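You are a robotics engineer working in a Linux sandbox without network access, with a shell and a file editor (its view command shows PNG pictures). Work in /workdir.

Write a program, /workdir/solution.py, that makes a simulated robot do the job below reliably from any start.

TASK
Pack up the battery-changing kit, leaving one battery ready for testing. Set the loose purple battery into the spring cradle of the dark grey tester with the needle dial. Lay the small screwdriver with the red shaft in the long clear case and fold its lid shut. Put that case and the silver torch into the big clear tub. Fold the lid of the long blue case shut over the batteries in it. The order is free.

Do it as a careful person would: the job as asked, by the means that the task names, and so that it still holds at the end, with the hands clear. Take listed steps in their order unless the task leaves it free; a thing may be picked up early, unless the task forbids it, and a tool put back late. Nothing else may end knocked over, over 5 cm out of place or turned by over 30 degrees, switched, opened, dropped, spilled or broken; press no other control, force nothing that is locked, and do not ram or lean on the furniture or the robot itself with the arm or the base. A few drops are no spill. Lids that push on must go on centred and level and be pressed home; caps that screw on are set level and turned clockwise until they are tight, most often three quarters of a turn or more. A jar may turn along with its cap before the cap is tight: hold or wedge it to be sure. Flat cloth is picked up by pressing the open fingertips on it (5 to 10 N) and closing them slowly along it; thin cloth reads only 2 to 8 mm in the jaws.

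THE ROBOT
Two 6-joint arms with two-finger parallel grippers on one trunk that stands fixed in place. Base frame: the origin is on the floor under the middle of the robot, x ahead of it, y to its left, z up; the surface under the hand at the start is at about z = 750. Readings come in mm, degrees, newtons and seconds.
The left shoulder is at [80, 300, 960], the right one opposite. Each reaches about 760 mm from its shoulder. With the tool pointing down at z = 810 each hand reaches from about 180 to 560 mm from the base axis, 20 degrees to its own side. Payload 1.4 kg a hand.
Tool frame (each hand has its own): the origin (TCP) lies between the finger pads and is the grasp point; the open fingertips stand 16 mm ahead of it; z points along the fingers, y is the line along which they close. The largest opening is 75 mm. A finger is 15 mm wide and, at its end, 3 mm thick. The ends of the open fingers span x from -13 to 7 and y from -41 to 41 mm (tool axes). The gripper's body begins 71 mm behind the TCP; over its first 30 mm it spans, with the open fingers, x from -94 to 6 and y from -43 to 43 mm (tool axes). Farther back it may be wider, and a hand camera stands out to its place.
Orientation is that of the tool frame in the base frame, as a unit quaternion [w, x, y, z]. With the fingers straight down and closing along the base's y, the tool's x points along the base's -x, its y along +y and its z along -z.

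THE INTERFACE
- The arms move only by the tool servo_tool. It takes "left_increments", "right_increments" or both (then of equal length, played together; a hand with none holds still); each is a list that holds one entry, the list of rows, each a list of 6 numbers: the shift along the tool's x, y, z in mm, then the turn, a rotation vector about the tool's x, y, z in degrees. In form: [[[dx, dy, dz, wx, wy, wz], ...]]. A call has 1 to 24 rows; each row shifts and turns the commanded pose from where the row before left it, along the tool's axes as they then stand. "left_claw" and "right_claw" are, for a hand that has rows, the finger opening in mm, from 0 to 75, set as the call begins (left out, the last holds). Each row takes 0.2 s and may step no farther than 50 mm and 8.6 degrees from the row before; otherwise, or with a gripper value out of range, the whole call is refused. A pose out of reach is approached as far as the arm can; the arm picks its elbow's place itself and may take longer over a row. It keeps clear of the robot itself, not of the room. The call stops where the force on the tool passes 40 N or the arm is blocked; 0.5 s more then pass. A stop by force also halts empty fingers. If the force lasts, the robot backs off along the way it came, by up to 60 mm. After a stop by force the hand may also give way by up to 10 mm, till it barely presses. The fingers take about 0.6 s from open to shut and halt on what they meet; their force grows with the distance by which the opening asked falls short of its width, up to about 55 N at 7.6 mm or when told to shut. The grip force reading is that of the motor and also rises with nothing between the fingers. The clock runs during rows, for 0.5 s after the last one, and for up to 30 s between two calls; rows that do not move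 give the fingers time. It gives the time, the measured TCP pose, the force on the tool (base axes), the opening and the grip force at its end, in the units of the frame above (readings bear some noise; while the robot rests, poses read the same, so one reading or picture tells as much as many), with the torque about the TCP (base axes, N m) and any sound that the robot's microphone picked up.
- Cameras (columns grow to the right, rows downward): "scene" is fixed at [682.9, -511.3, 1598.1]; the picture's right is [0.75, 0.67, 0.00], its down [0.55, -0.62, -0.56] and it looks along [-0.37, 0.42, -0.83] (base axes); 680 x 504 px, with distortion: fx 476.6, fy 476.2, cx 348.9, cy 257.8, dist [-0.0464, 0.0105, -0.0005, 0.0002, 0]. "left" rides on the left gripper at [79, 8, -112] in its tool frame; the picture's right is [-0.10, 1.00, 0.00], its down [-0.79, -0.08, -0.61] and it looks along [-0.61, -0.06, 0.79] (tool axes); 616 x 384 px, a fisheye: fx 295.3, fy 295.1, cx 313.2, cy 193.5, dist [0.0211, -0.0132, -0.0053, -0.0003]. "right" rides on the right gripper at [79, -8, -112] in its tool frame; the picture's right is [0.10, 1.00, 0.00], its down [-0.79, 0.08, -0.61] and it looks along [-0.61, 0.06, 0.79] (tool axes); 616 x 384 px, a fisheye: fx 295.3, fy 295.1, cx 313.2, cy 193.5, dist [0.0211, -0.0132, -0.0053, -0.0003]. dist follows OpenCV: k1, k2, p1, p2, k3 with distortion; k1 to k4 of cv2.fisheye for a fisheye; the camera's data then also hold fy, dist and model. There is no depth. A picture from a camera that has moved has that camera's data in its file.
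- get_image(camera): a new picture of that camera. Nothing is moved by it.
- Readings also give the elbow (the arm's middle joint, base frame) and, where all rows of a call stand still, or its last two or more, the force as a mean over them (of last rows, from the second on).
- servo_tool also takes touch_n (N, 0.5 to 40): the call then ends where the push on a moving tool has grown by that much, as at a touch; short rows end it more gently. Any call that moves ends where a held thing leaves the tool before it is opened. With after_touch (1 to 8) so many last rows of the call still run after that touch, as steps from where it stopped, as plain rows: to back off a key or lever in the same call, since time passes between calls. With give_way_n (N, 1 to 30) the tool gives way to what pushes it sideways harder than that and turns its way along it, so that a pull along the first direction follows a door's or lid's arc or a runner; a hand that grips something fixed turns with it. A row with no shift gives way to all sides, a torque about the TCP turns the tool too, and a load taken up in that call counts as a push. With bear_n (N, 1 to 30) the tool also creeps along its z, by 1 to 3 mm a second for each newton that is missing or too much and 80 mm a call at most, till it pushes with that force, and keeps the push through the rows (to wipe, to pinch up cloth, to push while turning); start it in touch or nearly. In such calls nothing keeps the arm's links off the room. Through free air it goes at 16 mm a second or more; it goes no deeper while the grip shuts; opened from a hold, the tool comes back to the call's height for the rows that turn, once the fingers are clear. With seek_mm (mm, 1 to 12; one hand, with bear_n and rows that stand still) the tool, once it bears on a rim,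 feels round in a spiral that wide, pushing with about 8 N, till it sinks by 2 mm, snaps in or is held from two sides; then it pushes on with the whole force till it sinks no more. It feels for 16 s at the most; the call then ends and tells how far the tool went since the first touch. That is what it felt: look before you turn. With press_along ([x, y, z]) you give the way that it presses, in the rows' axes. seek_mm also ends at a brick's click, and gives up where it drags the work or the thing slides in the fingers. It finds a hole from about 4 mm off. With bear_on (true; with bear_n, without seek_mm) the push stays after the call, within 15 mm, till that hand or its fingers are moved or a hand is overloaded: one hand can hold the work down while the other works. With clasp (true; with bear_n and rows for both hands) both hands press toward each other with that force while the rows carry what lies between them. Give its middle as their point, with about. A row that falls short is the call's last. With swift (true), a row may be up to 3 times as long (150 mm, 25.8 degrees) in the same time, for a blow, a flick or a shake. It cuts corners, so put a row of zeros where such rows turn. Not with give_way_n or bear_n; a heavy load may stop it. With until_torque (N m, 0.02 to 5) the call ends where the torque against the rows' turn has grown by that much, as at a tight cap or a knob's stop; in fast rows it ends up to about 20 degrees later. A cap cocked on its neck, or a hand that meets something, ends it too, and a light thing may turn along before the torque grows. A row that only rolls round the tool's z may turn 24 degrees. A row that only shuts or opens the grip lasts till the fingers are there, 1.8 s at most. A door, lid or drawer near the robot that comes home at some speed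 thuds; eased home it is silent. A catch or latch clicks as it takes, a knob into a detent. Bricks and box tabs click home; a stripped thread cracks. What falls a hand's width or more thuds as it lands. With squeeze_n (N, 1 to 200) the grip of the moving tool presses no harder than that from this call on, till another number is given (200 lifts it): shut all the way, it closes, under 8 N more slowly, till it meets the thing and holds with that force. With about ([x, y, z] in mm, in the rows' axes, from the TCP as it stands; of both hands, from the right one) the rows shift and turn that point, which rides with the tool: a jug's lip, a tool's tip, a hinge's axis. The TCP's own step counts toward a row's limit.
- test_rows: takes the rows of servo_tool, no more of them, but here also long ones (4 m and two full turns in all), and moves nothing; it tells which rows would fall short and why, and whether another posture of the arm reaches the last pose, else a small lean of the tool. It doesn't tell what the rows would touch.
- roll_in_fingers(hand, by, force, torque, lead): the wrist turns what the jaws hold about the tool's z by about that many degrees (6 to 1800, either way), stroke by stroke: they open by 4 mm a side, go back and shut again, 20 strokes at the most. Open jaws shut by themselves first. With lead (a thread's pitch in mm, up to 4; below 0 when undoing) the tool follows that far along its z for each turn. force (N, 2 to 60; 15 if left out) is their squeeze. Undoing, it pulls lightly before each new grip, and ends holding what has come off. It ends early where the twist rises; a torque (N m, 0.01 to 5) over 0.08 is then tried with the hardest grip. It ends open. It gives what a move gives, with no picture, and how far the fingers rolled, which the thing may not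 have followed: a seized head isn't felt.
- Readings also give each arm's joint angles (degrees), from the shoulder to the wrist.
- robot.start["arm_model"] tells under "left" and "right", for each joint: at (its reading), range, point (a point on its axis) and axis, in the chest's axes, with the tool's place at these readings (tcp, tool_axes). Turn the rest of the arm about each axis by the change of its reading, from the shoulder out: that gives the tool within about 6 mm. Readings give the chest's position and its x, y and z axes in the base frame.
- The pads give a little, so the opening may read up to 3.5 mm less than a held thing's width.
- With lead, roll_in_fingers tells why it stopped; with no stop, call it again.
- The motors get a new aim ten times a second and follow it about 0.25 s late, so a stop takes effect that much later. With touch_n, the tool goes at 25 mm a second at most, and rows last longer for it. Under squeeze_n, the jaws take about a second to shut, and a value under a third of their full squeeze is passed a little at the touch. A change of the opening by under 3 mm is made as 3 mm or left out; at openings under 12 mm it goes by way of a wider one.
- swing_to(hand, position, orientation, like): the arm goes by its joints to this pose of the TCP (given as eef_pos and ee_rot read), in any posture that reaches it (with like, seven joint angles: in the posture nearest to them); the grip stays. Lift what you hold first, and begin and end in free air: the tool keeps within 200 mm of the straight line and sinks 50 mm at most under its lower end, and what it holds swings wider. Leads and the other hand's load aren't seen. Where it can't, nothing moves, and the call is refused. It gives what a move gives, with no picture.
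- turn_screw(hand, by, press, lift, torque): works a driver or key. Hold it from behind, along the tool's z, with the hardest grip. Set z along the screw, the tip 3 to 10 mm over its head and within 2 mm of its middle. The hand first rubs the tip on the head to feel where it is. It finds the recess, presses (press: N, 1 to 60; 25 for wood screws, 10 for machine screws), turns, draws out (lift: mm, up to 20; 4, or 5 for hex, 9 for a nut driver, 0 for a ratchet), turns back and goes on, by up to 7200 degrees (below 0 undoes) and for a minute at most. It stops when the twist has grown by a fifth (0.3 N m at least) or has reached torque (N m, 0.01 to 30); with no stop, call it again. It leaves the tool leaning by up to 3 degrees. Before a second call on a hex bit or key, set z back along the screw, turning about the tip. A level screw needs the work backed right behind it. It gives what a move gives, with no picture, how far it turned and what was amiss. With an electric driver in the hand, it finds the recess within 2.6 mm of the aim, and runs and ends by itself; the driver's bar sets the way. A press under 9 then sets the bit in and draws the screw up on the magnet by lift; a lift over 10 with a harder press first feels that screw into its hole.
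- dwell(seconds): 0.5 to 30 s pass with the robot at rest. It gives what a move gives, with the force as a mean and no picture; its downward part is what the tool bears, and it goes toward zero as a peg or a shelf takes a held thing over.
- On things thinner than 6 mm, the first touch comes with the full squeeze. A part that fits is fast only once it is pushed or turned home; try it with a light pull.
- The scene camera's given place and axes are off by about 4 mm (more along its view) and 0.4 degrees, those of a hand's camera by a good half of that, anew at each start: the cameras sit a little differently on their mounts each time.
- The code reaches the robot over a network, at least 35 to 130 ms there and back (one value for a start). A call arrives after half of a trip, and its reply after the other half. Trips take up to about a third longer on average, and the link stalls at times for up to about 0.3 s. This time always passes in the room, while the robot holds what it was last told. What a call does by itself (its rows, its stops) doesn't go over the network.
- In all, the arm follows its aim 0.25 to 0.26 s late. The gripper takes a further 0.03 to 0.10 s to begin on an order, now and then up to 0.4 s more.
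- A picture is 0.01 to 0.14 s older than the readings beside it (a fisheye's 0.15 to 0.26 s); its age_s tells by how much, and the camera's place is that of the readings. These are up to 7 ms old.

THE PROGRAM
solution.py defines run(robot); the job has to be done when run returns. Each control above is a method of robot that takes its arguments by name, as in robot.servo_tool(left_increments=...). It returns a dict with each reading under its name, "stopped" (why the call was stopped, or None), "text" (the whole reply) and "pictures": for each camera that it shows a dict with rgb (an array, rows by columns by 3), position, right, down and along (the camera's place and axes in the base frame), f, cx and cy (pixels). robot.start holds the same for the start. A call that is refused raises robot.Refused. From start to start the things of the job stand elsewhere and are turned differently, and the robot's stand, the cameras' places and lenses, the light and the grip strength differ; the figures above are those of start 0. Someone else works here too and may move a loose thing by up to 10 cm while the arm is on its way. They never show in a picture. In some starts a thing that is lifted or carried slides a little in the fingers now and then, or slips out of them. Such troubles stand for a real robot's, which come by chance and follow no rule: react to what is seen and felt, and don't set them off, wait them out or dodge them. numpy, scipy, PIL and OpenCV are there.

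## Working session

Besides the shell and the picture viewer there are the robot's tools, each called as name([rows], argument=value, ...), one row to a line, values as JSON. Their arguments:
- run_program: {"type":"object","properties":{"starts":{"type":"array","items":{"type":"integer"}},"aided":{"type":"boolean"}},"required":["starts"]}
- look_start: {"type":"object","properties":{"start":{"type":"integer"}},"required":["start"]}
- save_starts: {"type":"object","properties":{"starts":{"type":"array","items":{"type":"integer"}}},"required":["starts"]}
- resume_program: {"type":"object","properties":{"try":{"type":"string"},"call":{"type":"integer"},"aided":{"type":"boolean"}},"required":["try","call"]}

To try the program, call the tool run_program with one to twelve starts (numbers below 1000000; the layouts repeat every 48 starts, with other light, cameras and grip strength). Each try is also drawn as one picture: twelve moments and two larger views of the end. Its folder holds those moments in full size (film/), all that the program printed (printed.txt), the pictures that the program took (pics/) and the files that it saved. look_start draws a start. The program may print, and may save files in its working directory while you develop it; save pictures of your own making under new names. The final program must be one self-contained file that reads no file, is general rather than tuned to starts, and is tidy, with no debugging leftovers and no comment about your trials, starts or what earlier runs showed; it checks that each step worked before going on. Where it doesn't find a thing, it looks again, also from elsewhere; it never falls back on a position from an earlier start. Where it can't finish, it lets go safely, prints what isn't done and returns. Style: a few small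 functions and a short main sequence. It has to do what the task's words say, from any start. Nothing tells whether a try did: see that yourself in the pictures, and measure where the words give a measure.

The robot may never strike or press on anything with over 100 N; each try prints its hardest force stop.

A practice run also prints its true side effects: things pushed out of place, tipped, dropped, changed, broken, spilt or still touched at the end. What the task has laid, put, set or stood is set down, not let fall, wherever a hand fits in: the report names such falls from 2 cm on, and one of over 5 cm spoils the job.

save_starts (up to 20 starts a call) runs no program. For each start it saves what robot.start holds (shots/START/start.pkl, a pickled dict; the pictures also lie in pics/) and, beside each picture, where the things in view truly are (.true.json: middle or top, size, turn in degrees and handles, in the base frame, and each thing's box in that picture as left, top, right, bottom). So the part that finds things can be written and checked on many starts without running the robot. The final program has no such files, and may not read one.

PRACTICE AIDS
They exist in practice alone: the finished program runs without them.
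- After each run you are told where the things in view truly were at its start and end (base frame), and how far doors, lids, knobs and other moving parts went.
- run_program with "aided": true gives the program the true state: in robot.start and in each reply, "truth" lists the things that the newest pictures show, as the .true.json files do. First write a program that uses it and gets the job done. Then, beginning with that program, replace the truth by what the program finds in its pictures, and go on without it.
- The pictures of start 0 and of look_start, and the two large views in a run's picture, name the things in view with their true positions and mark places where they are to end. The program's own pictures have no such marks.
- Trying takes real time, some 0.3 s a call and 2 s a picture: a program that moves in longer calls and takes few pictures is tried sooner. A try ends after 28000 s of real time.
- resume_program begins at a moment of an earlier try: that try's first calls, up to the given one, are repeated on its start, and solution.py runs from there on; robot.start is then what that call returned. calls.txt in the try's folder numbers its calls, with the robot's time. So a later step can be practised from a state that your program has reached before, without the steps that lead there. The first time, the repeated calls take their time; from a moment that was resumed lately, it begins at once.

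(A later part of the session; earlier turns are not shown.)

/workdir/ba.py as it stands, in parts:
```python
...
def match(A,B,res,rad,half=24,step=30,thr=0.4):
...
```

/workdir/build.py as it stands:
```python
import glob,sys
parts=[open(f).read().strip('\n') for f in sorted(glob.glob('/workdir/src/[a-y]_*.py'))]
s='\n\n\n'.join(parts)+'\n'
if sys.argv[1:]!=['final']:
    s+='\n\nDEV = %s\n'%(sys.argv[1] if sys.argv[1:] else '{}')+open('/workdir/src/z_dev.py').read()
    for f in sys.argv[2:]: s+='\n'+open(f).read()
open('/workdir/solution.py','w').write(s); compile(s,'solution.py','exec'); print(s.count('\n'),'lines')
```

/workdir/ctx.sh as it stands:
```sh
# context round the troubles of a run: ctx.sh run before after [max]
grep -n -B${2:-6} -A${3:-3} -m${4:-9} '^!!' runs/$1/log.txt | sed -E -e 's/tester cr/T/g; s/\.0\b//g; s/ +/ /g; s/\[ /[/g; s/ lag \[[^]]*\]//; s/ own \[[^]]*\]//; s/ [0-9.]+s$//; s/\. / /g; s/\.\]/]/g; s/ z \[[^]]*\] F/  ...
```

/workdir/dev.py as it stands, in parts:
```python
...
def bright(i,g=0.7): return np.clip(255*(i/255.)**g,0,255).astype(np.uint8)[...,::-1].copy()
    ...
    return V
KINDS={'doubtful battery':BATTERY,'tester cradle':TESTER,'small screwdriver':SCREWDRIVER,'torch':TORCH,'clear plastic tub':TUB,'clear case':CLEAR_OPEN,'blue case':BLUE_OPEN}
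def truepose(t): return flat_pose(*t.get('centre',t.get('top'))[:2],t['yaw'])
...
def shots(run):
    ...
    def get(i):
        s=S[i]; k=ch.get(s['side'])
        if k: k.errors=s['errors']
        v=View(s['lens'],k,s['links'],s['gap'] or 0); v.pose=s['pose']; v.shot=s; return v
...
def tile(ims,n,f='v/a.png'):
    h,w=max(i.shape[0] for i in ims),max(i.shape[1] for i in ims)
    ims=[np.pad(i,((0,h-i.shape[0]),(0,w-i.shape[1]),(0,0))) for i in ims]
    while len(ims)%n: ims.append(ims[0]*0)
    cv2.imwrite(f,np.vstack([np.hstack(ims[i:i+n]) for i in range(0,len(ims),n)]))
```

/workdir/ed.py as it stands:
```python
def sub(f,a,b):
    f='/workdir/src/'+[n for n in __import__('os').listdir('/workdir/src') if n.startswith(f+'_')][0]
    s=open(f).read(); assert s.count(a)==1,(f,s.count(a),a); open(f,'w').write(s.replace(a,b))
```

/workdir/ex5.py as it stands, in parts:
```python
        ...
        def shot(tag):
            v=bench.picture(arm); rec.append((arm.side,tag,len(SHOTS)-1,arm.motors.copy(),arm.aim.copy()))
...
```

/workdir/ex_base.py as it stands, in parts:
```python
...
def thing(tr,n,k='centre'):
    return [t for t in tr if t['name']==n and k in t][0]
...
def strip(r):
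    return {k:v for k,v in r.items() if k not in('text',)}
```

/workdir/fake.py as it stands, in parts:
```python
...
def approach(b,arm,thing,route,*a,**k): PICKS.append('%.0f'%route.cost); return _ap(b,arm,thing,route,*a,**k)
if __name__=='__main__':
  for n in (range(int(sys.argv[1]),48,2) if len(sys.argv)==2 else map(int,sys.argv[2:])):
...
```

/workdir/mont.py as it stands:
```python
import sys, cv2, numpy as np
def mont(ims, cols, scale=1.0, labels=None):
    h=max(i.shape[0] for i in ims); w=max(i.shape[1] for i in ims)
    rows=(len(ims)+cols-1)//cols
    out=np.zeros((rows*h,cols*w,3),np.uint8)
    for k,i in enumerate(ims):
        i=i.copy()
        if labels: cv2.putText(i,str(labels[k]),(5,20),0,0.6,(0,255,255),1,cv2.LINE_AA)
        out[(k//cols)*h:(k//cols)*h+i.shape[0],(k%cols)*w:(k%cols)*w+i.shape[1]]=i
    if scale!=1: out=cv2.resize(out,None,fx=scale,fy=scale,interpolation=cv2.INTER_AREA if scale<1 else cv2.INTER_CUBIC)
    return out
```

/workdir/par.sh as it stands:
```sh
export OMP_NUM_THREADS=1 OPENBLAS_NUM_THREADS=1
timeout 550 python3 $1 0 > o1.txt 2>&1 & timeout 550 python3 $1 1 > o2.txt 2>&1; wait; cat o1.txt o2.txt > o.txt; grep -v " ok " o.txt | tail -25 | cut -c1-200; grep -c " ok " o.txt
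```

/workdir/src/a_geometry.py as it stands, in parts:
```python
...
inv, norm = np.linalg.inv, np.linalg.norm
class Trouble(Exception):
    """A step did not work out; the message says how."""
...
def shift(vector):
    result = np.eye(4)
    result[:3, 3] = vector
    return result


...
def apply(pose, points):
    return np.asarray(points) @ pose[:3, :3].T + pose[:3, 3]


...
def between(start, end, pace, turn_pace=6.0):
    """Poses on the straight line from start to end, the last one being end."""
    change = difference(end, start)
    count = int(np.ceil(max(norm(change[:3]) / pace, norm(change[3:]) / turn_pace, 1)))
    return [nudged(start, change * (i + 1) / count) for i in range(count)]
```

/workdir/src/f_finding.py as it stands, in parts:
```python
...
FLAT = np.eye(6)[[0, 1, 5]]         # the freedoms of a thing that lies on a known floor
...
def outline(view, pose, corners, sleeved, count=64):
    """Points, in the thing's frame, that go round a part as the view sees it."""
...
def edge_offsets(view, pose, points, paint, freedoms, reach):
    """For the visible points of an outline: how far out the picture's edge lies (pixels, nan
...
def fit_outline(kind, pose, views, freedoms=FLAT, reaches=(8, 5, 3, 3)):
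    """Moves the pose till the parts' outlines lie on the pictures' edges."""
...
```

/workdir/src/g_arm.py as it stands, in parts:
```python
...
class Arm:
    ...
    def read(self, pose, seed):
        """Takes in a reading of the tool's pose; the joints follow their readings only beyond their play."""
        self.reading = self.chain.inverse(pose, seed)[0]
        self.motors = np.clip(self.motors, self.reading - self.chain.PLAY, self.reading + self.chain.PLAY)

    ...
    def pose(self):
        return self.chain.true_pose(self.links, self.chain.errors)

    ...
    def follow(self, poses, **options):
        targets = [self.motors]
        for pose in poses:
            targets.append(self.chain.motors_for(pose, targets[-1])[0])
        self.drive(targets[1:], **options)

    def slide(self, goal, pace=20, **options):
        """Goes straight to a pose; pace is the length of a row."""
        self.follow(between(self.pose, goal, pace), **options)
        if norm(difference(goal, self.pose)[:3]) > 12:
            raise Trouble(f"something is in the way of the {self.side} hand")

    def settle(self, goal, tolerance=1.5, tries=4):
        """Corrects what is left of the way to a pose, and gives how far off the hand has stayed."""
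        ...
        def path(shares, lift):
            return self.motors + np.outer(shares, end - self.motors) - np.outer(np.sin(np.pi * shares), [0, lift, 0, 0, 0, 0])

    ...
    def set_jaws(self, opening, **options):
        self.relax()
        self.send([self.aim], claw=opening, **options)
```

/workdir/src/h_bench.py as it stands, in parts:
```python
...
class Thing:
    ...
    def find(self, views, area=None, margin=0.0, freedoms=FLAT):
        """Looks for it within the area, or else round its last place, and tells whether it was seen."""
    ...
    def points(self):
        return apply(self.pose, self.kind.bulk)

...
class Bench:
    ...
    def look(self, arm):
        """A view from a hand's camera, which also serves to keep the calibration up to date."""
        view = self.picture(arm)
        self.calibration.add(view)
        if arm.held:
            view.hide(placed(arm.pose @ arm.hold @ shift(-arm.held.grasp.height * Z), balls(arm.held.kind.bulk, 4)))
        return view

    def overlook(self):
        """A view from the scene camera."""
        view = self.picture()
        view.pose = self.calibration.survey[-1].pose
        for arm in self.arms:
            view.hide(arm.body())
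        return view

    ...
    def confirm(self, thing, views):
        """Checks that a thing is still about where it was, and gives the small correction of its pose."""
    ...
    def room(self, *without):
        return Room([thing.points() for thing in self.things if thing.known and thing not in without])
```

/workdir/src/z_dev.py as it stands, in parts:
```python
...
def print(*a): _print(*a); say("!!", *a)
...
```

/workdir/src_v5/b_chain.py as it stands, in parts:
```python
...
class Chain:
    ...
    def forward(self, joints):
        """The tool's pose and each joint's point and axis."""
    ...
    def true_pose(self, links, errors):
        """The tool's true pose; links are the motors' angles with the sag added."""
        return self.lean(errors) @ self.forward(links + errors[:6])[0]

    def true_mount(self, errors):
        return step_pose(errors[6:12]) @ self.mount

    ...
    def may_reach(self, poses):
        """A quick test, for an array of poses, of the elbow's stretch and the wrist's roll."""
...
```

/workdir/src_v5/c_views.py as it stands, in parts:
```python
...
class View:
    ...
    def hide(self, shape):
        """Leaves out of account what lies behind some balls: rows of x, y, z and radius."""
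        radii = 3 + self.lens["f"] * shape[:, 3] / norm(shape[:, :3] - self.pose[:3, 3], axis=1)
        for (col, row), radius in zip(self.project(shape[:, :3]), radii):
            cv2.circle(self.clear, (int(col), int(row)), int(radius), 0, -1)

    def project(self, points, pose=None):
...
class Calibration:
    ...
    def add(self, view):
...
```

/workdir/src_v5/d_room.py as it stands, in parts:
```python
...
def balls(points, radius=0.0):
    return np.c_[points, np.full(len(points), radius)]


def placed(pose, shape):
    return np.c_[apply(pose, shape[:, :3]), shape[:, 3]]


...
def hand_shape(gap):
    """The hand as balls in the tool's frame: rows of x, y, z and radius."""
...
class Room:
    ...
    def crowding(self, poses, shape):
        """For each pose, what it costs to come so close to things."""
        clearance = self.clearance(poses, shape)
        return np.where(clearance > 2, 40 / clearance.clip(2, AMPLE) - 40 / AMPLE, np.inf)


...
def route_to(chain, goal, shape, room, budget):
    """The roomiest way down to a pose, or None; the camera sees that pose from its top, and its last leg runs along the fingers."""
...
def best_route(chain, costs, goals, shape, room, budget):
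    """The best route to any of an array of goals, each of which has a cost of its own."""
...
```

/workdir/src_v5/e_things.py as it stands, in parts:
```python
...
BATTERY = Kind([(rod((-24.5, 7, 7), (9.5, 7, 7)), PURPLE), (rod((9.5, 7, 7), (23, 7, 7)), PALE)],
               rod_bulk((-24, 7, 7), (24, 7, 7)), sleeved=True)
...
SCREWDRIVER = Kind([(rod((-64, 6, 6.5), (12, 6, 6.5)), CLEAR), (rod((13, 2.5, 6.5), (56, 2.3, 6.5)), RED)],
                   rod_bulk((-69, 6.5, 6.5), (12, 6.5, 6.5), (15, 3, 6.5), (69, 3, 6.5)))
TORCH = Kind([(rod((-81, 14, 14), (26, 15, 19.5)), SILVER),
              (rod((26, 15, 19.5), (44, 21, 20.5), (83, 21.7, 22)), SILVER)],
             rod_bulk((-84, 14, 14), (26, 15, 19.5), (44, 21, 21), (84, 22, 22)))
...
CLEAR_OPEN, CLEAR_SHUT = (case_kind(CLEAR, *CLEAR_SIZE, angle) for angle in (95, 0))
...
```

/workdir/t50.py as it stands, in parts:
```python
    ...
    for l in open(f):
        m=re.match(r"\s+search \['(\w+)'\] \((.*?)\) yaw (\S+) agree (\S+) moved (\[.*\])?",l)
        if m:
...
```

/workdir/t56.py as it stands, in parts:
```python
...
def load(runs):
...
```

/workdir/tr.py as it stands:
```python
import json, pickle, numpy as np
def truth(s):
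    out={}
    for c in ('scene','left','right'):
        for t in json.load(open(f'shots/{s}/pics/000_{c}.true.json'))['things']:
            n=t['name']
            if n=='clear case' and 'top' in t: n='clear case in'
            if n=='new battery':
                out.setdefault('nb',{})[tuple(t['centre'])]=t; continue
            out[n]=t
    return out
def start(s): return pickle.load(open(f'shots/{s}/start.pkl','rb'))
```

```bash
cd /workdir && cat > t69.py <<'EOF'
# full views with outline points coloured by agreement: t69.py run:look:thing:KIND ...
exec(open("dev.py").read())
def marked(v,kind,pose):
    im=bright(np.float32(v.rgb)*(0.6+0.4*v.clear[...,None])); n=g=0
    for corners,paint in kind.parts:
        P=outline(v,pose,corners,kind.sleeved); px=v.project(apply(pose,P))
        shows=v.shows
        off,_=edge_offsets(v,pose,P,paint,FLAT,3)
        normals=(np.roll(px,1,0)-np.roll(px,-1,0))[:,::-1]*[1,-1]; normals/=norm(normals,axis=1,keepdims=True)+1e-9
        steps=np.arange(-4.5,4.6,0.5); seen=v.shows(px[:,None]+steps[:,None]*normals[:,None])[:,abs(steps)<2.6].all(1)
        for p,o in zip(px[seen],off):
            n+=1; g+=abs(o)<1.5
            cv2.circle(im,tuple(np.int32(p*16)),24,(0,255,0) if abs(o)<1.5 else (0,0,255) if np.isnan(o) else (0,200,255),-1,cv2.LINE_AA,4)
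    cv2.putText(im,'%d/%d'%(g,n),(4,16),0,0.5,(0,255,255),1); return im
if __name__=='__main__':
  ims=[]
  for a in sys.argv[1:]:
    run,i,name,kind=a.split(':'); get,S=shots('runs/'+run); v=get(int(i)); pose=v.shot['things'][name]
    if v.shot['held']:
        k={'screwdriver':(SCREWDRIVER,6.5),'battery':(BATTERY,7),'torch':(TORCH,17),'clear case':(CLEAR_SHUT,14)}[v.shot['held']]
        v.hide(placed(v.pose@inv(v.chain.true_mount(v.chain.errors))@v.shot['hold']@shift(-k[1]*Z),balls(k[0].bulk,4)))
    ims.append(marked(v,globals()[kind],pose))
  tile(ims,2)
EOF
python3 t69.py "021_start18:18:clear case:CLEAR_OPEN" "021_start18:21:clear case:CLEAR_OPEN" "021_start19:18:clear case:CLEAR_OPEN" "021_start19:20:clear case:CLEAR_OPEN" "021_start24:52:torch:TORCH" "021_start24:54:torch:TORCH"
python3 - <<'EOF'
import re,glob,numpy as np
for f in sorted(glob.glob('/workdir/runs/0[12]*/log.txt')):
    last={}; prev=None
    for l in open(f):
        m=re.match(r'  #(\d+) t(\S+) (\w) \(([^)]*)\)',l)
        p=np.array(m.group(4).split(),float) if m else None
        if 'inhand' not in l:
          for n,v in re.findall(r'(torch|tub|battery|tester|case|screwdriver|blue case)>([-\d,.]+)',l):
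            v=np.array(v.strip(',').split(','),float)
            if len(v)>3 and n in last and np.hypot(*(v-last[n])[:2])>25: print(f[14:-8],n,last[n],v,'hand',prev,p,l[:14].strip())
        for n,v in re.findall(r'(torch|tub|battery|tester|case|screwdriver|blue case)>([-\d,.]+)',l):
            v=np.array(v.strip(',').split(','),float)
            if len(v)>3: last[n]=v
        if m: prev=p
EOF
grep -n "torch>\|tub>" runs/021_start{18,19,21,25,26}/log.txt | grep -v inhand | cut -c1-200 | head
```

```text
018_start17 battery [604.  64. 768. -90.] [588.  84. 892. -90.] hand [606.4  78.1 778.5] [590.2  94.9 906.3] #102 t159.6
018_start17 tester [604.  63. 761. -88.] [587.  86. 885. -88.] hand [606.4  78.1 778.5] [590.2  94.9 906.3] #102 t159.6
018_start17 battery [588.  84. 892. -90.] [450. 132. 888.  69.] hand [590.2  94.9 906.3] [449.9 131.5 904.6] #103 t165.7
018_start17 tester [587.  86. 885. -88.] [455. 128. 884.  70.] hand [590.2  94.9 906.3] [449.9 131.5 904.6] #103 t165.7
018_start17 battery [448. 138. 888.  79.] [562.  86. 887.  80.] hand [448.6 137.5 904.8] [563.   84.6 904.3] #106 t171.0
018_start17 tester [453. 134. 884.  80.] [567.  82. 883.  80.] hand [448.6 137.5 904.8] [563.   84.6 904.3] #106 t171.0
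018_start17 battery [562.  86. 887.  80.] [458. 153. 929. -31.] hand [563.   84.6 904.3] [458.4 158.5 945.6] #108 t177.4
018_start17 tester [567.  82. 883.  80.] [454. 153. 922. -31.] hand [563.   84.6 904.3] [458.4 158.5 945.6] #108 t177.4
018_start17 battery [458. 153. 929. -31.] [499. 312. 927. -57.] hand [458.4 158.5 945.6] [499.3 319.9 942.5] #110 t180.8
018_start17 tester [454. 153. 922. -31.] [497. 314. 920. -57.] hand [458.4 158.5 945.6] [499.3 319.9 942.5] #110 t180.8
018_start17 battery [499. 312. 927. -57.] [225.  24. 945. -26.] hand [499.3 319.9 942.5] [231.9  31.6 962.5] #113 t186.6
018_start17 tester [497. 314. 920. -57.] [220.  21. 941. -26.] hand [499.3 319.9 942.5] [231.9  31.6 962.5] #113 t186.6
018_start17 battery [225.  24. 945. -26.] [323. 377. 932.  24.] hand [231.9  31.6 962.5] [327.5 382.3 950.4] #116 t192.1
018_start17 tester [220.  21. 941. -26.] [321. 372. 927.  24.] hand [231.9  31.6 962.5] [327.5 382.3 950.4] #116 t192.1
018_start17 battery [323. 377. 932.  24.] [251. 269. 949.  -6.] hand [327.5 382.3 950.4] [257.8 275.2 967. ] #119 t198.6
018_start17 tester [321. 372. 927.  24.] [246. 267. 944.  -6.] hand [327.5 382.3 950.4] [257.8 275.2 967. ] #119 t198.6
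018_start17 battery [251. 269. 949.  -6.] [175. 621. 908.  70.] hand [257.8 275.2 967. ] [182.4 622.5 926.2] #122 t204.4
018_start17 battery [175. 621. 908.  70.] [648. 626.   7.  89.] hand [182.4 622.5 926.2] [ 457.6 -154.1  948.2] #123 t209.0
018_start17 battery [672. 625.   7.  89.] [993. 617.   7.  89.] hand [ 457.6 -154.1  948.2] [ 500.  -314.2  938.5] #126 t212.9
018_start17 tester [246. 267. 944.  -6.] [ 49. 630.  14. 101.] hand [ 322.7 -369.4  952.5] None look 52 (#1
runs/021_start18/log.txt:323:  #230 t318.1 r (547.9 -237.7 776.8) z [ 22.1 -29.7 -92.9] F [-5.4 -1.4 -0.8] gap 29.6 28.2 torch>533,-240,780,-173/66
runs/021_start18/log.txt:324:  #231 t319.1 r (547.7 -237.8 776.7) z [ 22.1 -29.7 -92.9] F [-5.6 -2.5 -1.2] gap 38.6 0.1 torch>534,-235,776,-175/63
runs/021_start19/log.txt:376:  #264 t378.1 l (413.6 57.0 775.0) z [ -0.3 -16.8 -98.6] F [-0.1  0.1  0. ] gap 38.4 0.1 torch>413,54,776,-3/44
runs/021_start21/log.txt:364:  #258 t366.4 r (236.4 -179.3 773.1) z [ 17.7  20.7 -96.2] F [-2.6 -1.9  6.2] gap 28.8 31.4 torch>235,-153,772,94/45
runs/021_start21/log.txt:376:  #267 t378.4 r (240.8 -418.0 772.8) z [  9.4  16.2 -98.2] F [ 0.3 -0.5  0.3] gap 37.8 0.2 torch>249,-392,772,61/44
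runs/021_start21/log.txt:414:  #295 t414.6 r (395.7 -194.1 776.1) z [  -1.1   -0.1 -100. ] F [-2.  -1.4  0.8] gap 38.4 0.1 torch>415,-194,776,0/44
runs/021_start21/log.txt:491:  #349 t489.8 r (443.1 -126.7 784.8) z [ 19.9  -0.1 -98. ] F [ 0.9 -0.5  1.1] gap 75.0 0.0 screwdriver>414,-111,768,179/18 | case>419,-133,767,-2/26 | tub>417,-149,808,-90
runs/021_start25/log.txt:327:  #233 t340.8 r (456.5 -241.6 775.7) z [ -0.1 -17.3 -98.5] F [-2.5 -1.3  0. ] gap 37.9 0.0 torch>476,-234,775,1/64
runs/021_start26/log.txt:348:  #241 t348.3 r (262.4 -249.1 769.1) z [  -0.5   -0.2 -100. ] F [-0.9 -0.5  0.5] gap 29.7 26.5 torch>264,-233,772,101/44
runs/021_start26/log.txt:365:  #254 t364.0 r (487.5 -158.7 778.0) z [  0.3 -17.5 -98.5] F [ 0.4 -0.6 -0.7] gap 38.4 0.1 torch>507,-163,776,-1/44
```

View /workdir/v/a.png

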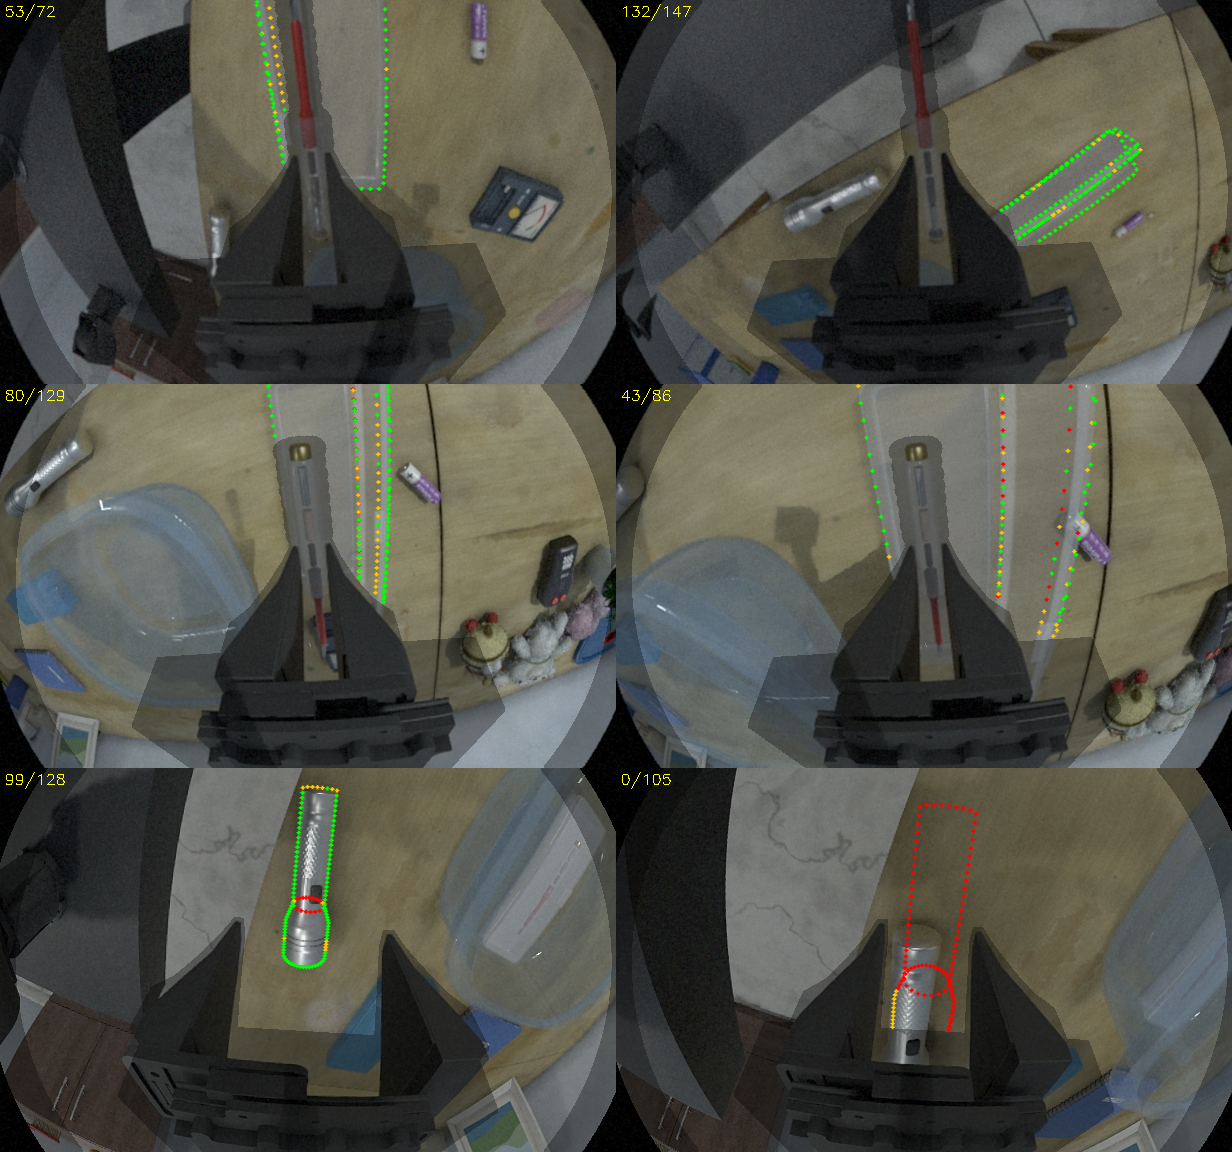

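```bash
cd /workdir && cat > t70.py <<'EOF'
exec(open("dev.py").read())
import os
for run in sorted(glob.glob('runs/01[4-9]_*')+glob.glob('runs/02*_*')):
    if not os.path.exists(run+'/shots.pkl') or '018_start17' in run: continue
    st,S=pickle.load(open(run+'/shots.pkl','rb')); last={}; ever=set()
    for i,s in enumerate(S):
        if s['held']: ever.add(s['held'].split()[-1])
        for t in s['truth'] or []:
            n=t['name']
            if 'centre' not in t or n not in ('torch','clear plastic tub','battery tester','clear case','blue case','small screwdriver','doubtful battery'): continue
            c=np.array(t['centre'],float)
            if n in last and norm((c-last[n][0])[:2])>25 and n.split()[-1] not in ever:
                j=last[n][1]; hands=[(k,(S[k]['pose']@shift([0,0,0]))[:3,3].round().tolist()) for k in range(j,i+1) if S[k]['side']]
                print(run[5:],n,last[n][0],'->',c,'yaw',last[n][2],t['yaw'],'shots',j,i,'cams',hands[-3:])
            last[n]=c,i,t['yaw']
EOF
python3 t70.py
```

```text
015_start14 torch [ 304. -280.  772.] -> [ 347. -204.  772.] yaw 73.0 70.0 shots 50 51 cams [(51, [272.0, -381.0, 915.0])]
015_start9 clear plastic tub [516.  70. 808.] -> [516.  44. 808.] yaw 174.0 166.0 shots 31 32 cams [(31, [499.0, 363.0, 945.0]), (32, [498.0, 401.0, 893.0])]
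015_start9 torch [212. 110. 772.] -> [222.  22. 772.] yaw -89.0 -87.0 shots 44 45 cams [(45, [243.0, 208.0, 907.0])]
016_start14 clear plastic tub [ 549. -145.  808.] -> [ 566. -194.  808.] yaw -179.0 -179.0 shots 2 3 cams [(2, [363.0, -206.0, 1058.0]), (3, [424.0, -400.0, 1041.0])]
016_start9 clear plastic tub [516.  71. 808.] -> [455. 124. 808.] yaw 176.0 176.0 shots 10 11 cams [(11, [414.0, 207.0, 996.0])]
017_start22 battery tester [638.  17. 764.] -> [550.  32. 764.] yaw -89.0 -96.0 shots 28 29 cams [(28, [553.0, 164.0, 864.0]), (29, [537.0, 115.0, 1017.0])]
018_start4 clear plastic tub [ 642. -234.  808.] -> [ 725. -287.  808.] yaw 0.0 1.0 shots 14 15 cams [(15, [334.0, -26.0, 999.0])]
021_start24 torch [ 282. -275.  772.] -> [ 293. -349.  772.] yaw -76.0 -76.0 shots 53 54 cams [(54, [242.0, -175.0, 916.0])]
```

```bash
cd /workdir && cat > t71.py <<'EOF'
# agreement of each view at the believed pose for every approach
exec(open("dev.py").read())
import re,os,collections
HK={'screwdriver':(SCREWDRIVER,6.5),'battery':(BATTERY,7),'torch':(TORCH,17),'clear case':(CLEAR_SHUT,14)}
def share(kind,pose,v):
    o=np.concatenate([edge_offsets(v,pose,outline(v,pose,c,kind.sleeved),p,FLAT,3)[0] for c,p in kind.parts]); return int(np.sum(abs(o)<1.5)),len(o)
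def prepared(get,i,armview=None):
    v=get(i); s=v.shot
    if v.chain and s['held']:
        k=HK[s['held']]; v.hide(placed(v.pose@inv(v.chain.true_mount(v.chain.errors))@s['hold']@shift(-k[1]*Z),balls(k[0].bulk,4)))
    if armview is not None:
        a=armview; J=a.chain.forward(a.links)[1]; tool=a.chain.true_pose(a.links,a.chain.errors); sh=hand_shape(int(a.shot['gap']))
        if a.shot['held']: k=HK[a.shot['held']]; sh=np.vstack([sh,placed(a.shot['hold']@shift(-k[1]*Z),balls(k[0].bulk[::13]))])
        v.hide(np.vstack([balls(np.linspace(J[:-1],J[1:],10).reshape(-1,3),55),placed(tool,sh)]))
    return v
def approaches(pat):
    for run in sorted(glob.glob('runs/'+pat)):
        get,S=shots(run); cur=None; shut=set()
        for l in open(run+'/log.txt'):
            m=re.match(r' approach (\w+) (.*) holding (.*) cost',l)
            if m or l.startswith(('==','!!')) or 'gap' in l and cur and len(cur[2])>=3:
                if cur and len(cur[2])>=2 and cur[0]!='None': yield run[5:],get,S,*cur
                cur=m and [m.group(2),m.group(3),[],None]
            m=re.match(r'   (look|scene) (\d+)',l)
            if m and cur: cur[2].append(int(m.group(2)))
            m=re.match(r"   search \['(\w+)'\]",l)
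            if m and cur and len(cur[2])==2: cur[3]=m.group(1)
if __name__=='__main__':
  R=collections.defaultdict(list)
  for run,get,S,name,held,idx,kn in approaches(sys.argv[1]):
    kind=globals()[kn]; top=prepared(get,idx[0]); sc=prepared(get,idx[1],top); sc.pose=[s for s in S if not s['side']][0]['pose']
    pose=fit_outline(kind,S[idx[0]]['things'][name],[top]).pose; both=fit_outline(kind,pose,[top,sc])
    row=[share(kind,pose,top),share(kind,both.pose,sc),round(both.agreement,2),round(norm(both.pose[:3,3]-pose[:3,3]),1)]
    if len(idx)>2 and name not in('tub',) and S[idx[2]]['gap']<74.5+(name=='clear case' and kn=='CLEAR_SHUT'):
        cl=prepared(get,idx[2]); p=fit_outline(kind,pose,[cl,top,sc]).pose; row.append(share(kind,p,cl))
    R[kn,held].append(row)
  for k,rows in R.items():
    print(k); f=lambda r:'%.2f/%d'%(r[0]/max(r[1],1),r[1])
    print('  top  ',' '.join(f(r[0]) for r in rows[:14])); print('  scene',' '.join(f(r[1]) for r in rows[:14])); print('  both ',' '.join('%.2f(%.1f)'%tuple(r[2:4]) for r in rows[:14])); print('  close',' '.join(f(r[4]) for r in rows[:14] if len(r)>4))
EOF
python3 t71.py '0[12][19]_start*' 2>&1 | tail -60
```

```text
Traceback (most recent call last):
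  File "/workdir/t71.py", line 30, in <module>
    for run,get,S,name,held,idx,kn in approaches(sys.argv[1]):
                                      ~~~~~~~~~~^^^^^^^^^^^^^
  File "/workdir/t71.py", line 18, in approaches
    get,S=shots(run); cur=None; shut=set()
          ~~~~~^^^^^
  File "<string>", line 64, in shots
FileNotFoundError: [Errno 2] No such file or directory: 'runs/011_start1/shots.pkl'
```

```bash
cd /workdir && sed -i "s#for run in sorted(glob.glob('runs/'+pat)):#for run in sorted(sum((glob.glob('runs/%s_*'%p) for p in pat.split(',')),[])):#" t71.py && python3 t71.py '019,021' 2>&1 | tail -60
```

```text
('BLUE_OPEN', 'None')
  top   0.67/159 0.68/159 0.65/158 0.67/164 0.64/152 0.69/135 0.69/159 0.66/164 0.64/163 0.69/159 0.68/158 0.70/172
  scene 0.86/102 0.81/177 0.93/89 0.86/161 0.92/192 0.88/154 0.83/113 0.88/138 0.90/40 0.60/192 0.92/59 0.79/119
  both  0.76(0.1) 0.78(0.3) 0.79(0.2) 0.79(0.1) 0.83(1.5) 0.82(0.3) 0.76(0.1) 0.83(0.1) 0.77(0.2) 0.66(0.2) 0.78(0.1) 0.80(0.1)
  close 
('SCREWDRIVER', 'None')
  top   0.93/128 0.93/128 0.98/128 0.98/128 0.91/128 0.93/107 0.94/113 0.98/128 0.89/128 0.98/128 0.98/128 0.98/128 0.95/128
  scene 0.77/128 0.88/128 0.75/128 0.95/128 0.94/128 0.92/128 0.92/128 0.81/128 0.96/92 0.91/128 0.77/128 0.81/128 0.88/128
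  both  0.87(0.2) 0.91(2.1) 0.86(1.5) 0.98(0.1) 0.93(3.7) 0.94(0.1) 0.94(0.3) 0.89(0.1) 0.94(2.8) 0.95(0.2) 0.89(0.1) 0.90(0.0) 0.93(0.4)
  close 0.91/128 0.88/128 0.84/128 0.89/128 0.86/128 0.63/128 0.70/128 0.89/128 0.84/128 0.87/128 0.82/128 0.80/128 0.83/128
('CLEAR_OPEN', 'screwdriver')
  top   0.77/96 0.78/89 0.61/124 0.63/131 0.66/143 0.75/110 0.85/72 0.85/72 0.86/71 0.58/129 0.53/138 0.65/129 0.65/127 0.67/134
  scene 0.76/192 0.75/112 0.88/172 0.92/192 0.91/192 0.81/192 0.75/173 0.76/173 0.78/174 0.90/170 0.71/189 0.92/170 0.76/114 0.86/185
  both  0.78(2.1) 0.77(0.2) 0.79(0.2) 0.83(1.1) 0.81(1.5) 0.81(1.4) 0.79(0.7) 0.81(0.4) 0.81(1.2) 0.78(3.1) 0.66(5.4) 0.81(1.8) 0.70(0.2) 0.79(0.8)
  close 0.45/92 0.57/102 0.51/89 0.51/95 0.55/104 0.43/74 0.62/98 0.48/90 0.40/94 0.48/87 0.55/91 0.56/93
('CLEAR_OPEN', 'None')
  top   0.69/159 0.79/150 0.66/143 0.94/157 0.75/167 0.88/148 0.65/113 0.76/154 0.74/161 0.69/153 0.91/154 0.75/167
  scene 0.78/188 0.81/192 0.87/173 0.80/131 0.93/179 0.79/170 0.73/124 0.00/0 0.85/192 0.87/192 0.73/136 0.86/177
  both  0.79(0.0) 0.85(0.4) 0.80(0.4) 0.94(0.3) 0.85(0.3) 0.80(0.6) 0.73(0.1) 0.82(0.0) 0.86(0.0) 0.79(0.4) 0.84(0.4) 0.85(1.3)
  close 0.16/159 0.42/161
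('BATTERY', 'None')
  top   0.89/128 0.82/128 0.87/128 0.82/128 0.92/128 0.87/128 0.88/128 0.90/128 0.85/128 0.87/128 0.81/128 0.89/128 0.82/128 0.86/128
  scene 0.77/128 0.93/128 0.92/128 0.86/128 0.80/128 0.81/128 0.86/128 0.87/102 0.88/128 0.88/128 0.92/128 0.92/128 0.93/128 0.78/128
  both  0.88(0.1) 0.91(0.2) 0.92(0.4) 0.87(0.2) 0.85(0.3) 0.85(0.5) 0.84(0.5) 0.90(0.1) 0.84(1.7) 0.88(0.1) 0.89(0.6) 0.89(0.9) 0.88(1.1) 0.82(0.2)
  close 0.84/128 0.79/128 0.85/128 0.83/128 0.85/128 0.84/128 0.70/128 0.81/128 0.70/128 0.86/128 0.78/128 0.75/128 0.80/128 0.80/128
('TESTER', 'battery')
  top   0.98/191 0.99/192 0.99/192 0.99/192 0.99/192 0.99/192 0.99/192 0.99/160 0.98/192 0.99/192 0.99/169 0.97/192 0.99/192 0.99/192
  scene 0.94/192 0.93/192 0.90/192 0.92/192 0.92/192 0.94/192 0.82/192 0.92/192 0.94/192 0.87/183 0.86/192 0.67/192 0.96/192 0.94/192
  both  0.95(0.2) 0.96(0.1) 0.95(0.2) 0.96(0.3) 0.96(0.3) 0.97(0.1) 0.91(0.3) 0.94(0.2) 0.96(0.1) 0.93(0.2) 0.94(0.1) 0.83(0.2) 0.97(0.2) 0.97(0.2)
  close 0.95/171 0.96/174 0.84/178 0.81/180 0.88/177 0.82/181 0.77/174 0.82/171 0.78/180 0.85/162 0.82/180 0.84/179 0.86/176
('TESTER', 'None')
  top   0.93/192 0.95/192 0.90/192 0.91/192 0.99/168 0.93/138 0.95/135 0.99/148 0.96/134 0.95/192 0.96/192 0.91/192 0.91/192 0.98/192
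  scene 0.95/192 0.92/143 0.93/192 0.94/192 0.69/192 0.84/192 0.87/192 0.85/192 0.93/192 0.93/192 0.94/192 0.77/69 0.77/70 0.86/192
  both  0.94(0.3) 0.94(0.1) 0.92(0.2) 0.92(0.2) 0.83(0.2) 0.89(0.5) 0.91(0.5) 0.91(0.3) 0.94(0.2) 0.94(0.0) 0.95(0.1) 0.87(0.1) 0.87(0.1) 0.94(0.1)
  close 0.87/183 0.94/181 0.89/182 0.87/182 0.73/186 0.69/187 0.69/186 0.74/182 0.60/182 0.90/181 0.92/182 0.87/184 0.90/184 0.91/184
('CLEAR_SHUT', 'None')
  top   0.79/38 0.81/36 0.83/42 0.78/32 0.84/43 0.84/44 0.92/39 0.79/43 0.81/43 0.77/43 0.83/42 0.82/34 0.88/40 0.73/33
  scene 0.81/64 0.85/62 1.00/64 0.89/62 0.97/64 1.00/64 0.98/64 0.94/52 0.98/52 0.94/52 0.95/62 0.79/52 1.00/28 0.95/64
  both  0.81(0.6) 0.85(0.3) 0.95(0.2) 0.87(0.8) 0.90(0.7) 0.91(1.0) 0.97(0.5) 0.91(0.4) 0.96(0.5) 0.87(0.7) 0.89(0.6) 0.84(0.3) 0.99(0.3) 0.89(0.1)
  close 0.63/41 0.59/41 0.85/40 0.79/38 0.65/43 0.81/43 0.83/41 0.76/42 0.87/39 0.85/40 0.80/41 0.82/39 0.69/42 0.85/39
('TUB', 'clear case')
  top   0.93/44 0.82/45 0.53/17 0.94/18 0.90/48 0.81/43 1.00/42 0.93/41 0.93/44 0.90/31 0.71/35 0.81/36 0.74/35 0.87/47
  scene 0.97/93 0.88/93 0.91/102 0.93/101 0.90/91 0.73/111 0.89/112 0.97/91 0.95/84 0.98/99 0.96/99 0.95/99 0.97/99 0.99/90
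  both  0.95(0.3) 0.88(0.6) 0.92(10.6) 0.96(0.5) 0.89(2.9) 0.77(7.5) 0.90(5.7) 0.99(3.2) 0.96(0.2) 0.95(0.7) 0.95(0.9) 0.94(0.2) 0.91(1.1) 0.93(0.1)
  close 
('TORCH', 'None')
  top   0.72/128 0.63/123 0.76/86 0.65/128 0.49/128 0.70/111 0.55/86 0.59/119 0.58/120 0.82/112 0.73/128 0.77/128 0.71/128 0.78/128
  scene 0.68/122 0.52/128 0.34/128 0.47/128 0.56/128 0.44/128 0.81/126 0.57/118 0.58/118 0.27/128 0.75/128 0.69/84 0.85/116 0.72/108
  both  0.72(0.5) 0.60(0.6) 0.51(0.3) 0.61(0.4) 0.55(3.0) 0.55(0.1) 0.66(1.3) 0.56(0.7) 0.58(0.5) 0.60(0.3) 0.75(0.5) 0.76(0.1) 0.80(0.4) 0.80(0.5)
  close 0.51/101 0.53/122 0.64/99 0.55/102 0.21/95 0.60/111 0.50/101 0.67/108 0.56/102 0.53/98 0.59/100 0.00/105 0.49/103 0.52/105
('TUB', 'torch')
  top   0.92/53 0.85/61 1.00/31 0.93/67 0.95/73 0.95/74 0.97/69 0.97/75 0.96/28 0.97/34 0.93/44 0.90/63 0.94/33 0.91/54
  scene 0.91/98 0.86/105 0.93/104 0.90/104 0.76/115 0.74/114 0.78/115 0.76/115 0.81/113 0.98/88 0.96/98 0.97/96 0.95/60 0.97/93
  both  0.91(0.2) 0.86(0.2) 0.93(2.0) 0.91(0.3) 0.84(0.6) 0.82(0.6) 0.82(0.7) 0.81(0.6) 0.86(1.4) 0.97(1.8) 0.96(0.5) 0.94(0.3) 0.96(0.5) 0.95(0.4)
  close 
```

```bash
cd /workdir && cat > e14.py <<'EOF'
from ed import sub
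sub('h','''        before = thing.pose
        thing.known = thing.find(views)
        if not thing.known:
            raise Trouble(f"the {thing.name} is not to be seen where it was")
        if norm(thing.points() - apply(before, thing.kind.bulk), axis=1).max() > 15:
            raise Trouble(f"the {thing.name} has been moved")
        return''','''        before, points = thing.pose, thing.points()
        thing.known = thing.find(views, margin=-0.15) and norm(thing.points() - points, axis=1).max() < 15
        if not thing.known:
            raise Trouble(f"the {thing.name} is not where it was")
        return''')
sub('f','(0.05 if hints else 0)','(0.1 if hints and best.agreement else 0)')
sub('i','''bench.confirm(thing, views if thing is bench.tub else views[:1]) if thing''','''bench.confirm(thing, views) if thing''')
sub('i','''    if close_look:
        change = bench.confirm(thing, [bench.look(arm), views[0]]) @ change''','''    if thing and close_look:
        change = bench.confirm(thing, [bench.look(arm), bench.overlook()]) @ change''')
sub('i','''def put_down(bench, arm, spots, target=None, close_look=False):''','''def lower(arm, goal):
    """Sets the load on its floor; if it has tipped in the fingers, a light grip lets it swing back level."""
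    arm.follow(between(arm.pose, goal, 8))
    if arm.settle(goal, tolerance=2, tries=2) > 5:
        arm.set_jaws(0, squeeze_n=6)
        if arm.settle(goal, tolerance=3) > 12:
            arm.set_jaws(0, squeeze_n=SQUEEZE)
            raise Trouble(f"something is in the way of the {arm.held.name}")


def put_down(bench, arm, spots, target=None):''')
sub('i','''    goal = approach(bench, arm, target, route, close_look)
    arm.slide(goal, pace=8)
    arm.settle(goal, tolerance=2, tries=2)
''','''    lower(arm, approach(bench, arm, target, route))
''')
sub('i','arm.set_jaws(0, squeeze_n=30)','arm.set_jaws(0, squeeze_n=SQUEEZE)')
sub('i','''# ---------------------------------------------------------------- picking and placing
''','''# ---------------------------------------------------------------- picking and placing

SQUEEZE = 30

''')
sub('j','spots, case, close_look=True)','spots, case)')
sub('i','''    brushing = load + 0.1 * (load.mean(0) - load)
    return best_route(arm.chain, costs, goals, np.vstack([hand, brushing]), spots.room, budget)''','''    brushing = load + 0.1 * (load.mean(0) - load)
    return best_route(arm.chain, costs, goals, np.vstack([hand, brushing]), spots.room, budget, balls(load[:, :3], 2))''')
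sub('d','''def route_to(chain, goal, shape, room, budget):
    """The roomiest way down to a pose, or None; the camera sees that pose from its top, and its last leg runs along the fingers."""
''','''def route_to(chain, goal, shape, room, budget, load=NOTHING):
    """The roomiest way down to a pose, or None; the camera sees that pose from its top, and its last leg runs along the fingers.

    The shape has to keep clear of the room all the way, the load only higher up, where it could catch on a rim.
    """
''')
sub('d','''        cost = room.crowding(between(top, near, 9), shape).max() - least if chain.may_reach(top[None])[0] else np.inf
        motors''','''        if not chain.may_reach(top[None])[0]:
            return None
        way = np.array(between(top, near, 9))
        cost = max(room.crowding(way, shape).max(), room.crowding(way[way[:, 2, 3] > goal[2, 3] + 75], load).max(initial=0)) - least
        motors''')
sub('d','''def best_route(chain, costs, goals, shape, room, budget):''','''def best_route(chain, costs, goals, shape, room, budget, load=NOTHING):''')
sub('d','''budget + option[1])''','''budget + option[1], load)''')
sub('d','''AMPLE = 16.0
''','''AMPLE = 16.0
NOTHING = np.zeros((0, 4))
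''')
sub('d','return np.min(free - shape[:, 3], 1)','return np.min(free - shape[:, 3], 1, initial=np.inf)')
sub('g','np.zeros((0, 4))','NOTHING')
EOF
python3 e14.py && python3 build.py "dict(states=1)" && python3 fake.py - 21 && time bash par.sh fake.py
```

```text
1865 lines
21 ok 0 screw:l 0 3 0 batte:l 0 0 batte:l 0 3 3 clear:l 0 10 torch:r 3 4 sim 36+178 calls 118 cpu 8.5
48
real	3m15.619s
user	6m1.734s
sys	0m0.465s
```

```bash
cd /workdir && sort -n o.txt | sed -E 's/ sim.*cpu/ cpu/; s/screw/s/g; s/batte/b/g; s/clear/c/g; s/torch/t/g; s/ ok//' | paste - - | cut -c1-190
rm -rf src_v6; cp -r src src_v6
```

```text
0 0 s:l 0 3 0 b:l 1 0 b:l 0 3 3 c:l 0 0 c:r 0 2 t:r 0 1 cpu 8.8	1 0 s:l 0 3 0 b:l 0 3 3 c:l 0 3 t:r 2 1 cpu 3.7
2 0 s:l 0 3 0 b:l 1 0 b:l 0 3 4 c:l 0 0 c:r 0 8 t:r 0 1 cpu 8.7	3 0 s:l 0 3 0 b:l 0 0 b:l 0 5 3 c:l 0 0 c:r 0 5 t:r 0 1 cpu 7.6
4 0 s:r 0 3 0 b:l 0 1 b:l 0 4 6 c:l 0 0 c:r 0 5 t:r 0 6 cpu 16.9	5 0 s:l 0 3 0 b:l 1 3 3 c:l 0 12 t:l 0 2 cpu 4.2
6 0 s:l 0 3 0 b:l 1 0 b:l 0 8 3 c:l 0 0 c:r 0 2 t:r 0 1 cpu 7.3	7 0 s:l 0 3 0 b:l 0 0 b:l 0 7 3 c:l 0 9 t:r 0 0 cpu 7.4
8 0 s:l 10 0 s:l 0 3 1 b:l 4 3 3 c:l 0 5 t:r 6 1 cpu 8.3	9 0 s:l 0 3 0 b:l 0 3 3 c:l 0 2 t:l 1 1 cpu 3.3
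10 0 s:l 0 3 0 b:l 0 0 b:l 0 3 4 c:l 0 0 c:r 0 4 t:r 4 2 cpu 10.1	11 0 s:l 0 3 2 b:l 0 6 3 c:l 0 0 c:r 0 2 t:r 0 1 cpu 6.1
12 0 s:l 0 3 0 b:l 0 4 3 c:l 0 10 t:r 1 3 cpu 5.6	13 0 s:l 0 3 0 b:l 0 4 3 c:r 7 2 t:r 0 1 cpu 3.7
14 0 s:l 0 3 1 b:l 0 4 3 c:l 0 0 c:r 0 2 t:r 0 1 cpu 6.2	15 0 s:l 0 3 0 b:l 0 5 3 c:l 0 0 c:r 0 2 t:r 0 1 cpu 5.0
16 0 s:l 1 3 0 b:l 0 0 b:l 0 3 3 c:l 0 10 t:r 1 2 cpu 7.7	17 0 s:l 0 3 1 b:l 0 7 3 c:l 0 0 c:r 0 3 t:r 0 1 cpu 4.5
18 0 s:l 2 3 0 b:l 0 3 3 c:r 7 8 t:r 0 2 cpu 9.0	19 0 s:l 3 5 0 b:l 0 0 b:l 0 4 3 c:l 2 2 t:l 2 1 cpu 4.1
20 0 s:l 0 3 0 b:l 10 0 b:l 0 3 3 c:l 0 0 c:r 0 10 t:r 0 12 cpu 12.6	21 0 s:l 0 3 0 b:l 0 0 b:l 0 3 3 c:l 0 10 t:r 3 4 cpu 7.6
22 0 s:l 2 3 0 b:l 0 0 b:l 0 3 3 c:r 0 3 t:r 1 1 cpu 4.4	23 0 s:l 0 3 0 b:l 3 0 b:l 0 3 3 c:l 0 0 c:r 0 9 t:r 1 1 cpu 12.4
24 0 s:l 0 3 0 b:l 1 0 b:l 0 4 3 c:r 1 2 t:r 0 1 cpu 5.0	25 0 s:l 1 3 3 b:l 1 0 b:l 0 4 3 c:r 0 0 c:r 0 2 t:r 1 1 cpu 6.7
26 0 s:l 0 3 0 b:l 1 0 b:l 0 3 3 c:l 0 0 c:r 0 4 t:r 0 1 cpu 10.6	27 0 s:l 2 3 0 b:l 0 0 b:l 0 4 3 c:r 1 2 t:r 0 1 cpu 4.6
28 0 s:l 0 3 0 b:l 0 5 3 c:l 0 0 c:r 0 2 t:r 0 1 cpu 4.5	29 0 s:l 0 3 0 b:l 1 0 b:l 0 7 3 c:l 0 2 t:l 2 1 cpu 5.6
30 0 s:l 0 3 0 b:l 1 0 b:l 0 4 3 c:l 0 0 c:r 0 2 t:r 0 1 cpu 8.8	31 0 s:l 0 3 0 b:l 1 0 b:l 0 3 3 c:l 0 0 c:r 0 8 t:r 0 5 cpu 13.3
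32 0 s:r 3 3 0 b:l 0 3 3 c:l 0 0 c:r 0 4 t:r 0 3 cpu 6.7	33 0 s:l 0 3 0 b:l 0 0 b:l 0 4 4 c:l 0 0 c:r 0 2 t:r 0 1 cpu 6.2
34 0 s:l 0 3 0 b:l 0 0 b:l 0 3 3 c:l 0 8 t:r 0 1 cpu 5.8	35 0 s:l 0 3 0 b:l 0 0 b:l 0 3 3 c:l 0 0 c:r 0 2 t:r 1 2 cpu 7.7
36 0 s:l 0 3 2 b:l 5 3 3 c:l 0 0 c:r 0 2 t:r 2 1 cpu 6.3	37 0 s:l 0 3 0 b:l 4 4 3 c:l 0 0 c:r 0 3 t:r 0 3 cpu 7.1
38 0 s:l 0 3 0 b:l 4 4 4 c:l 0 0 c:r 0 4 t:r 0 3 cpu 6.3	39 0 s:l 0 3 0 b:l 0 4 3 c:l 0 5 t:l 0 3 cpu 4.3
40 0 s:l 0 3 0 b:l 1 0 b:l 0 4 4 c:l 1 0 c:r 0 4 t:r 0 3 cpu 11.8	41 0 s:l 0 3 0 b:l 1 0 b:l 0 4 3 c:l 0 0 c:r 0 2 t:r 2 1 cpu 9.2
42 1 s:r 0 10 0 b:l 17 5 8 c:l 1 0 c:r 0 3 t:r 0 5 cpu 10.1	43 0 s:l 3 3 0 b:l 0 4 3 c:l 0 12 t:l 0 2 cpu 7.0
44 0 s:l 0 3 0 b:l 0 4 3 c:l 0 0 c:r 0 2 t:r 0 1 cpu 5.4	45 0 s:l 2 4 0 b:l 1 0 b:l 0 5 3 c:l 0 0 c:r 0 2 t:r 0 1 cpu 10.9
46 0 s:l 0 3 0 b:l 0 0 b:l 0 5 3 c:l 0 14 t:l 0 2 cpu 8.3	47 0 s:l 0 3 0 b:l 4 0 b:l 0 3 3 c:l 0 0 c:r 0 4 t:r 0 3 cpu 18.5
```

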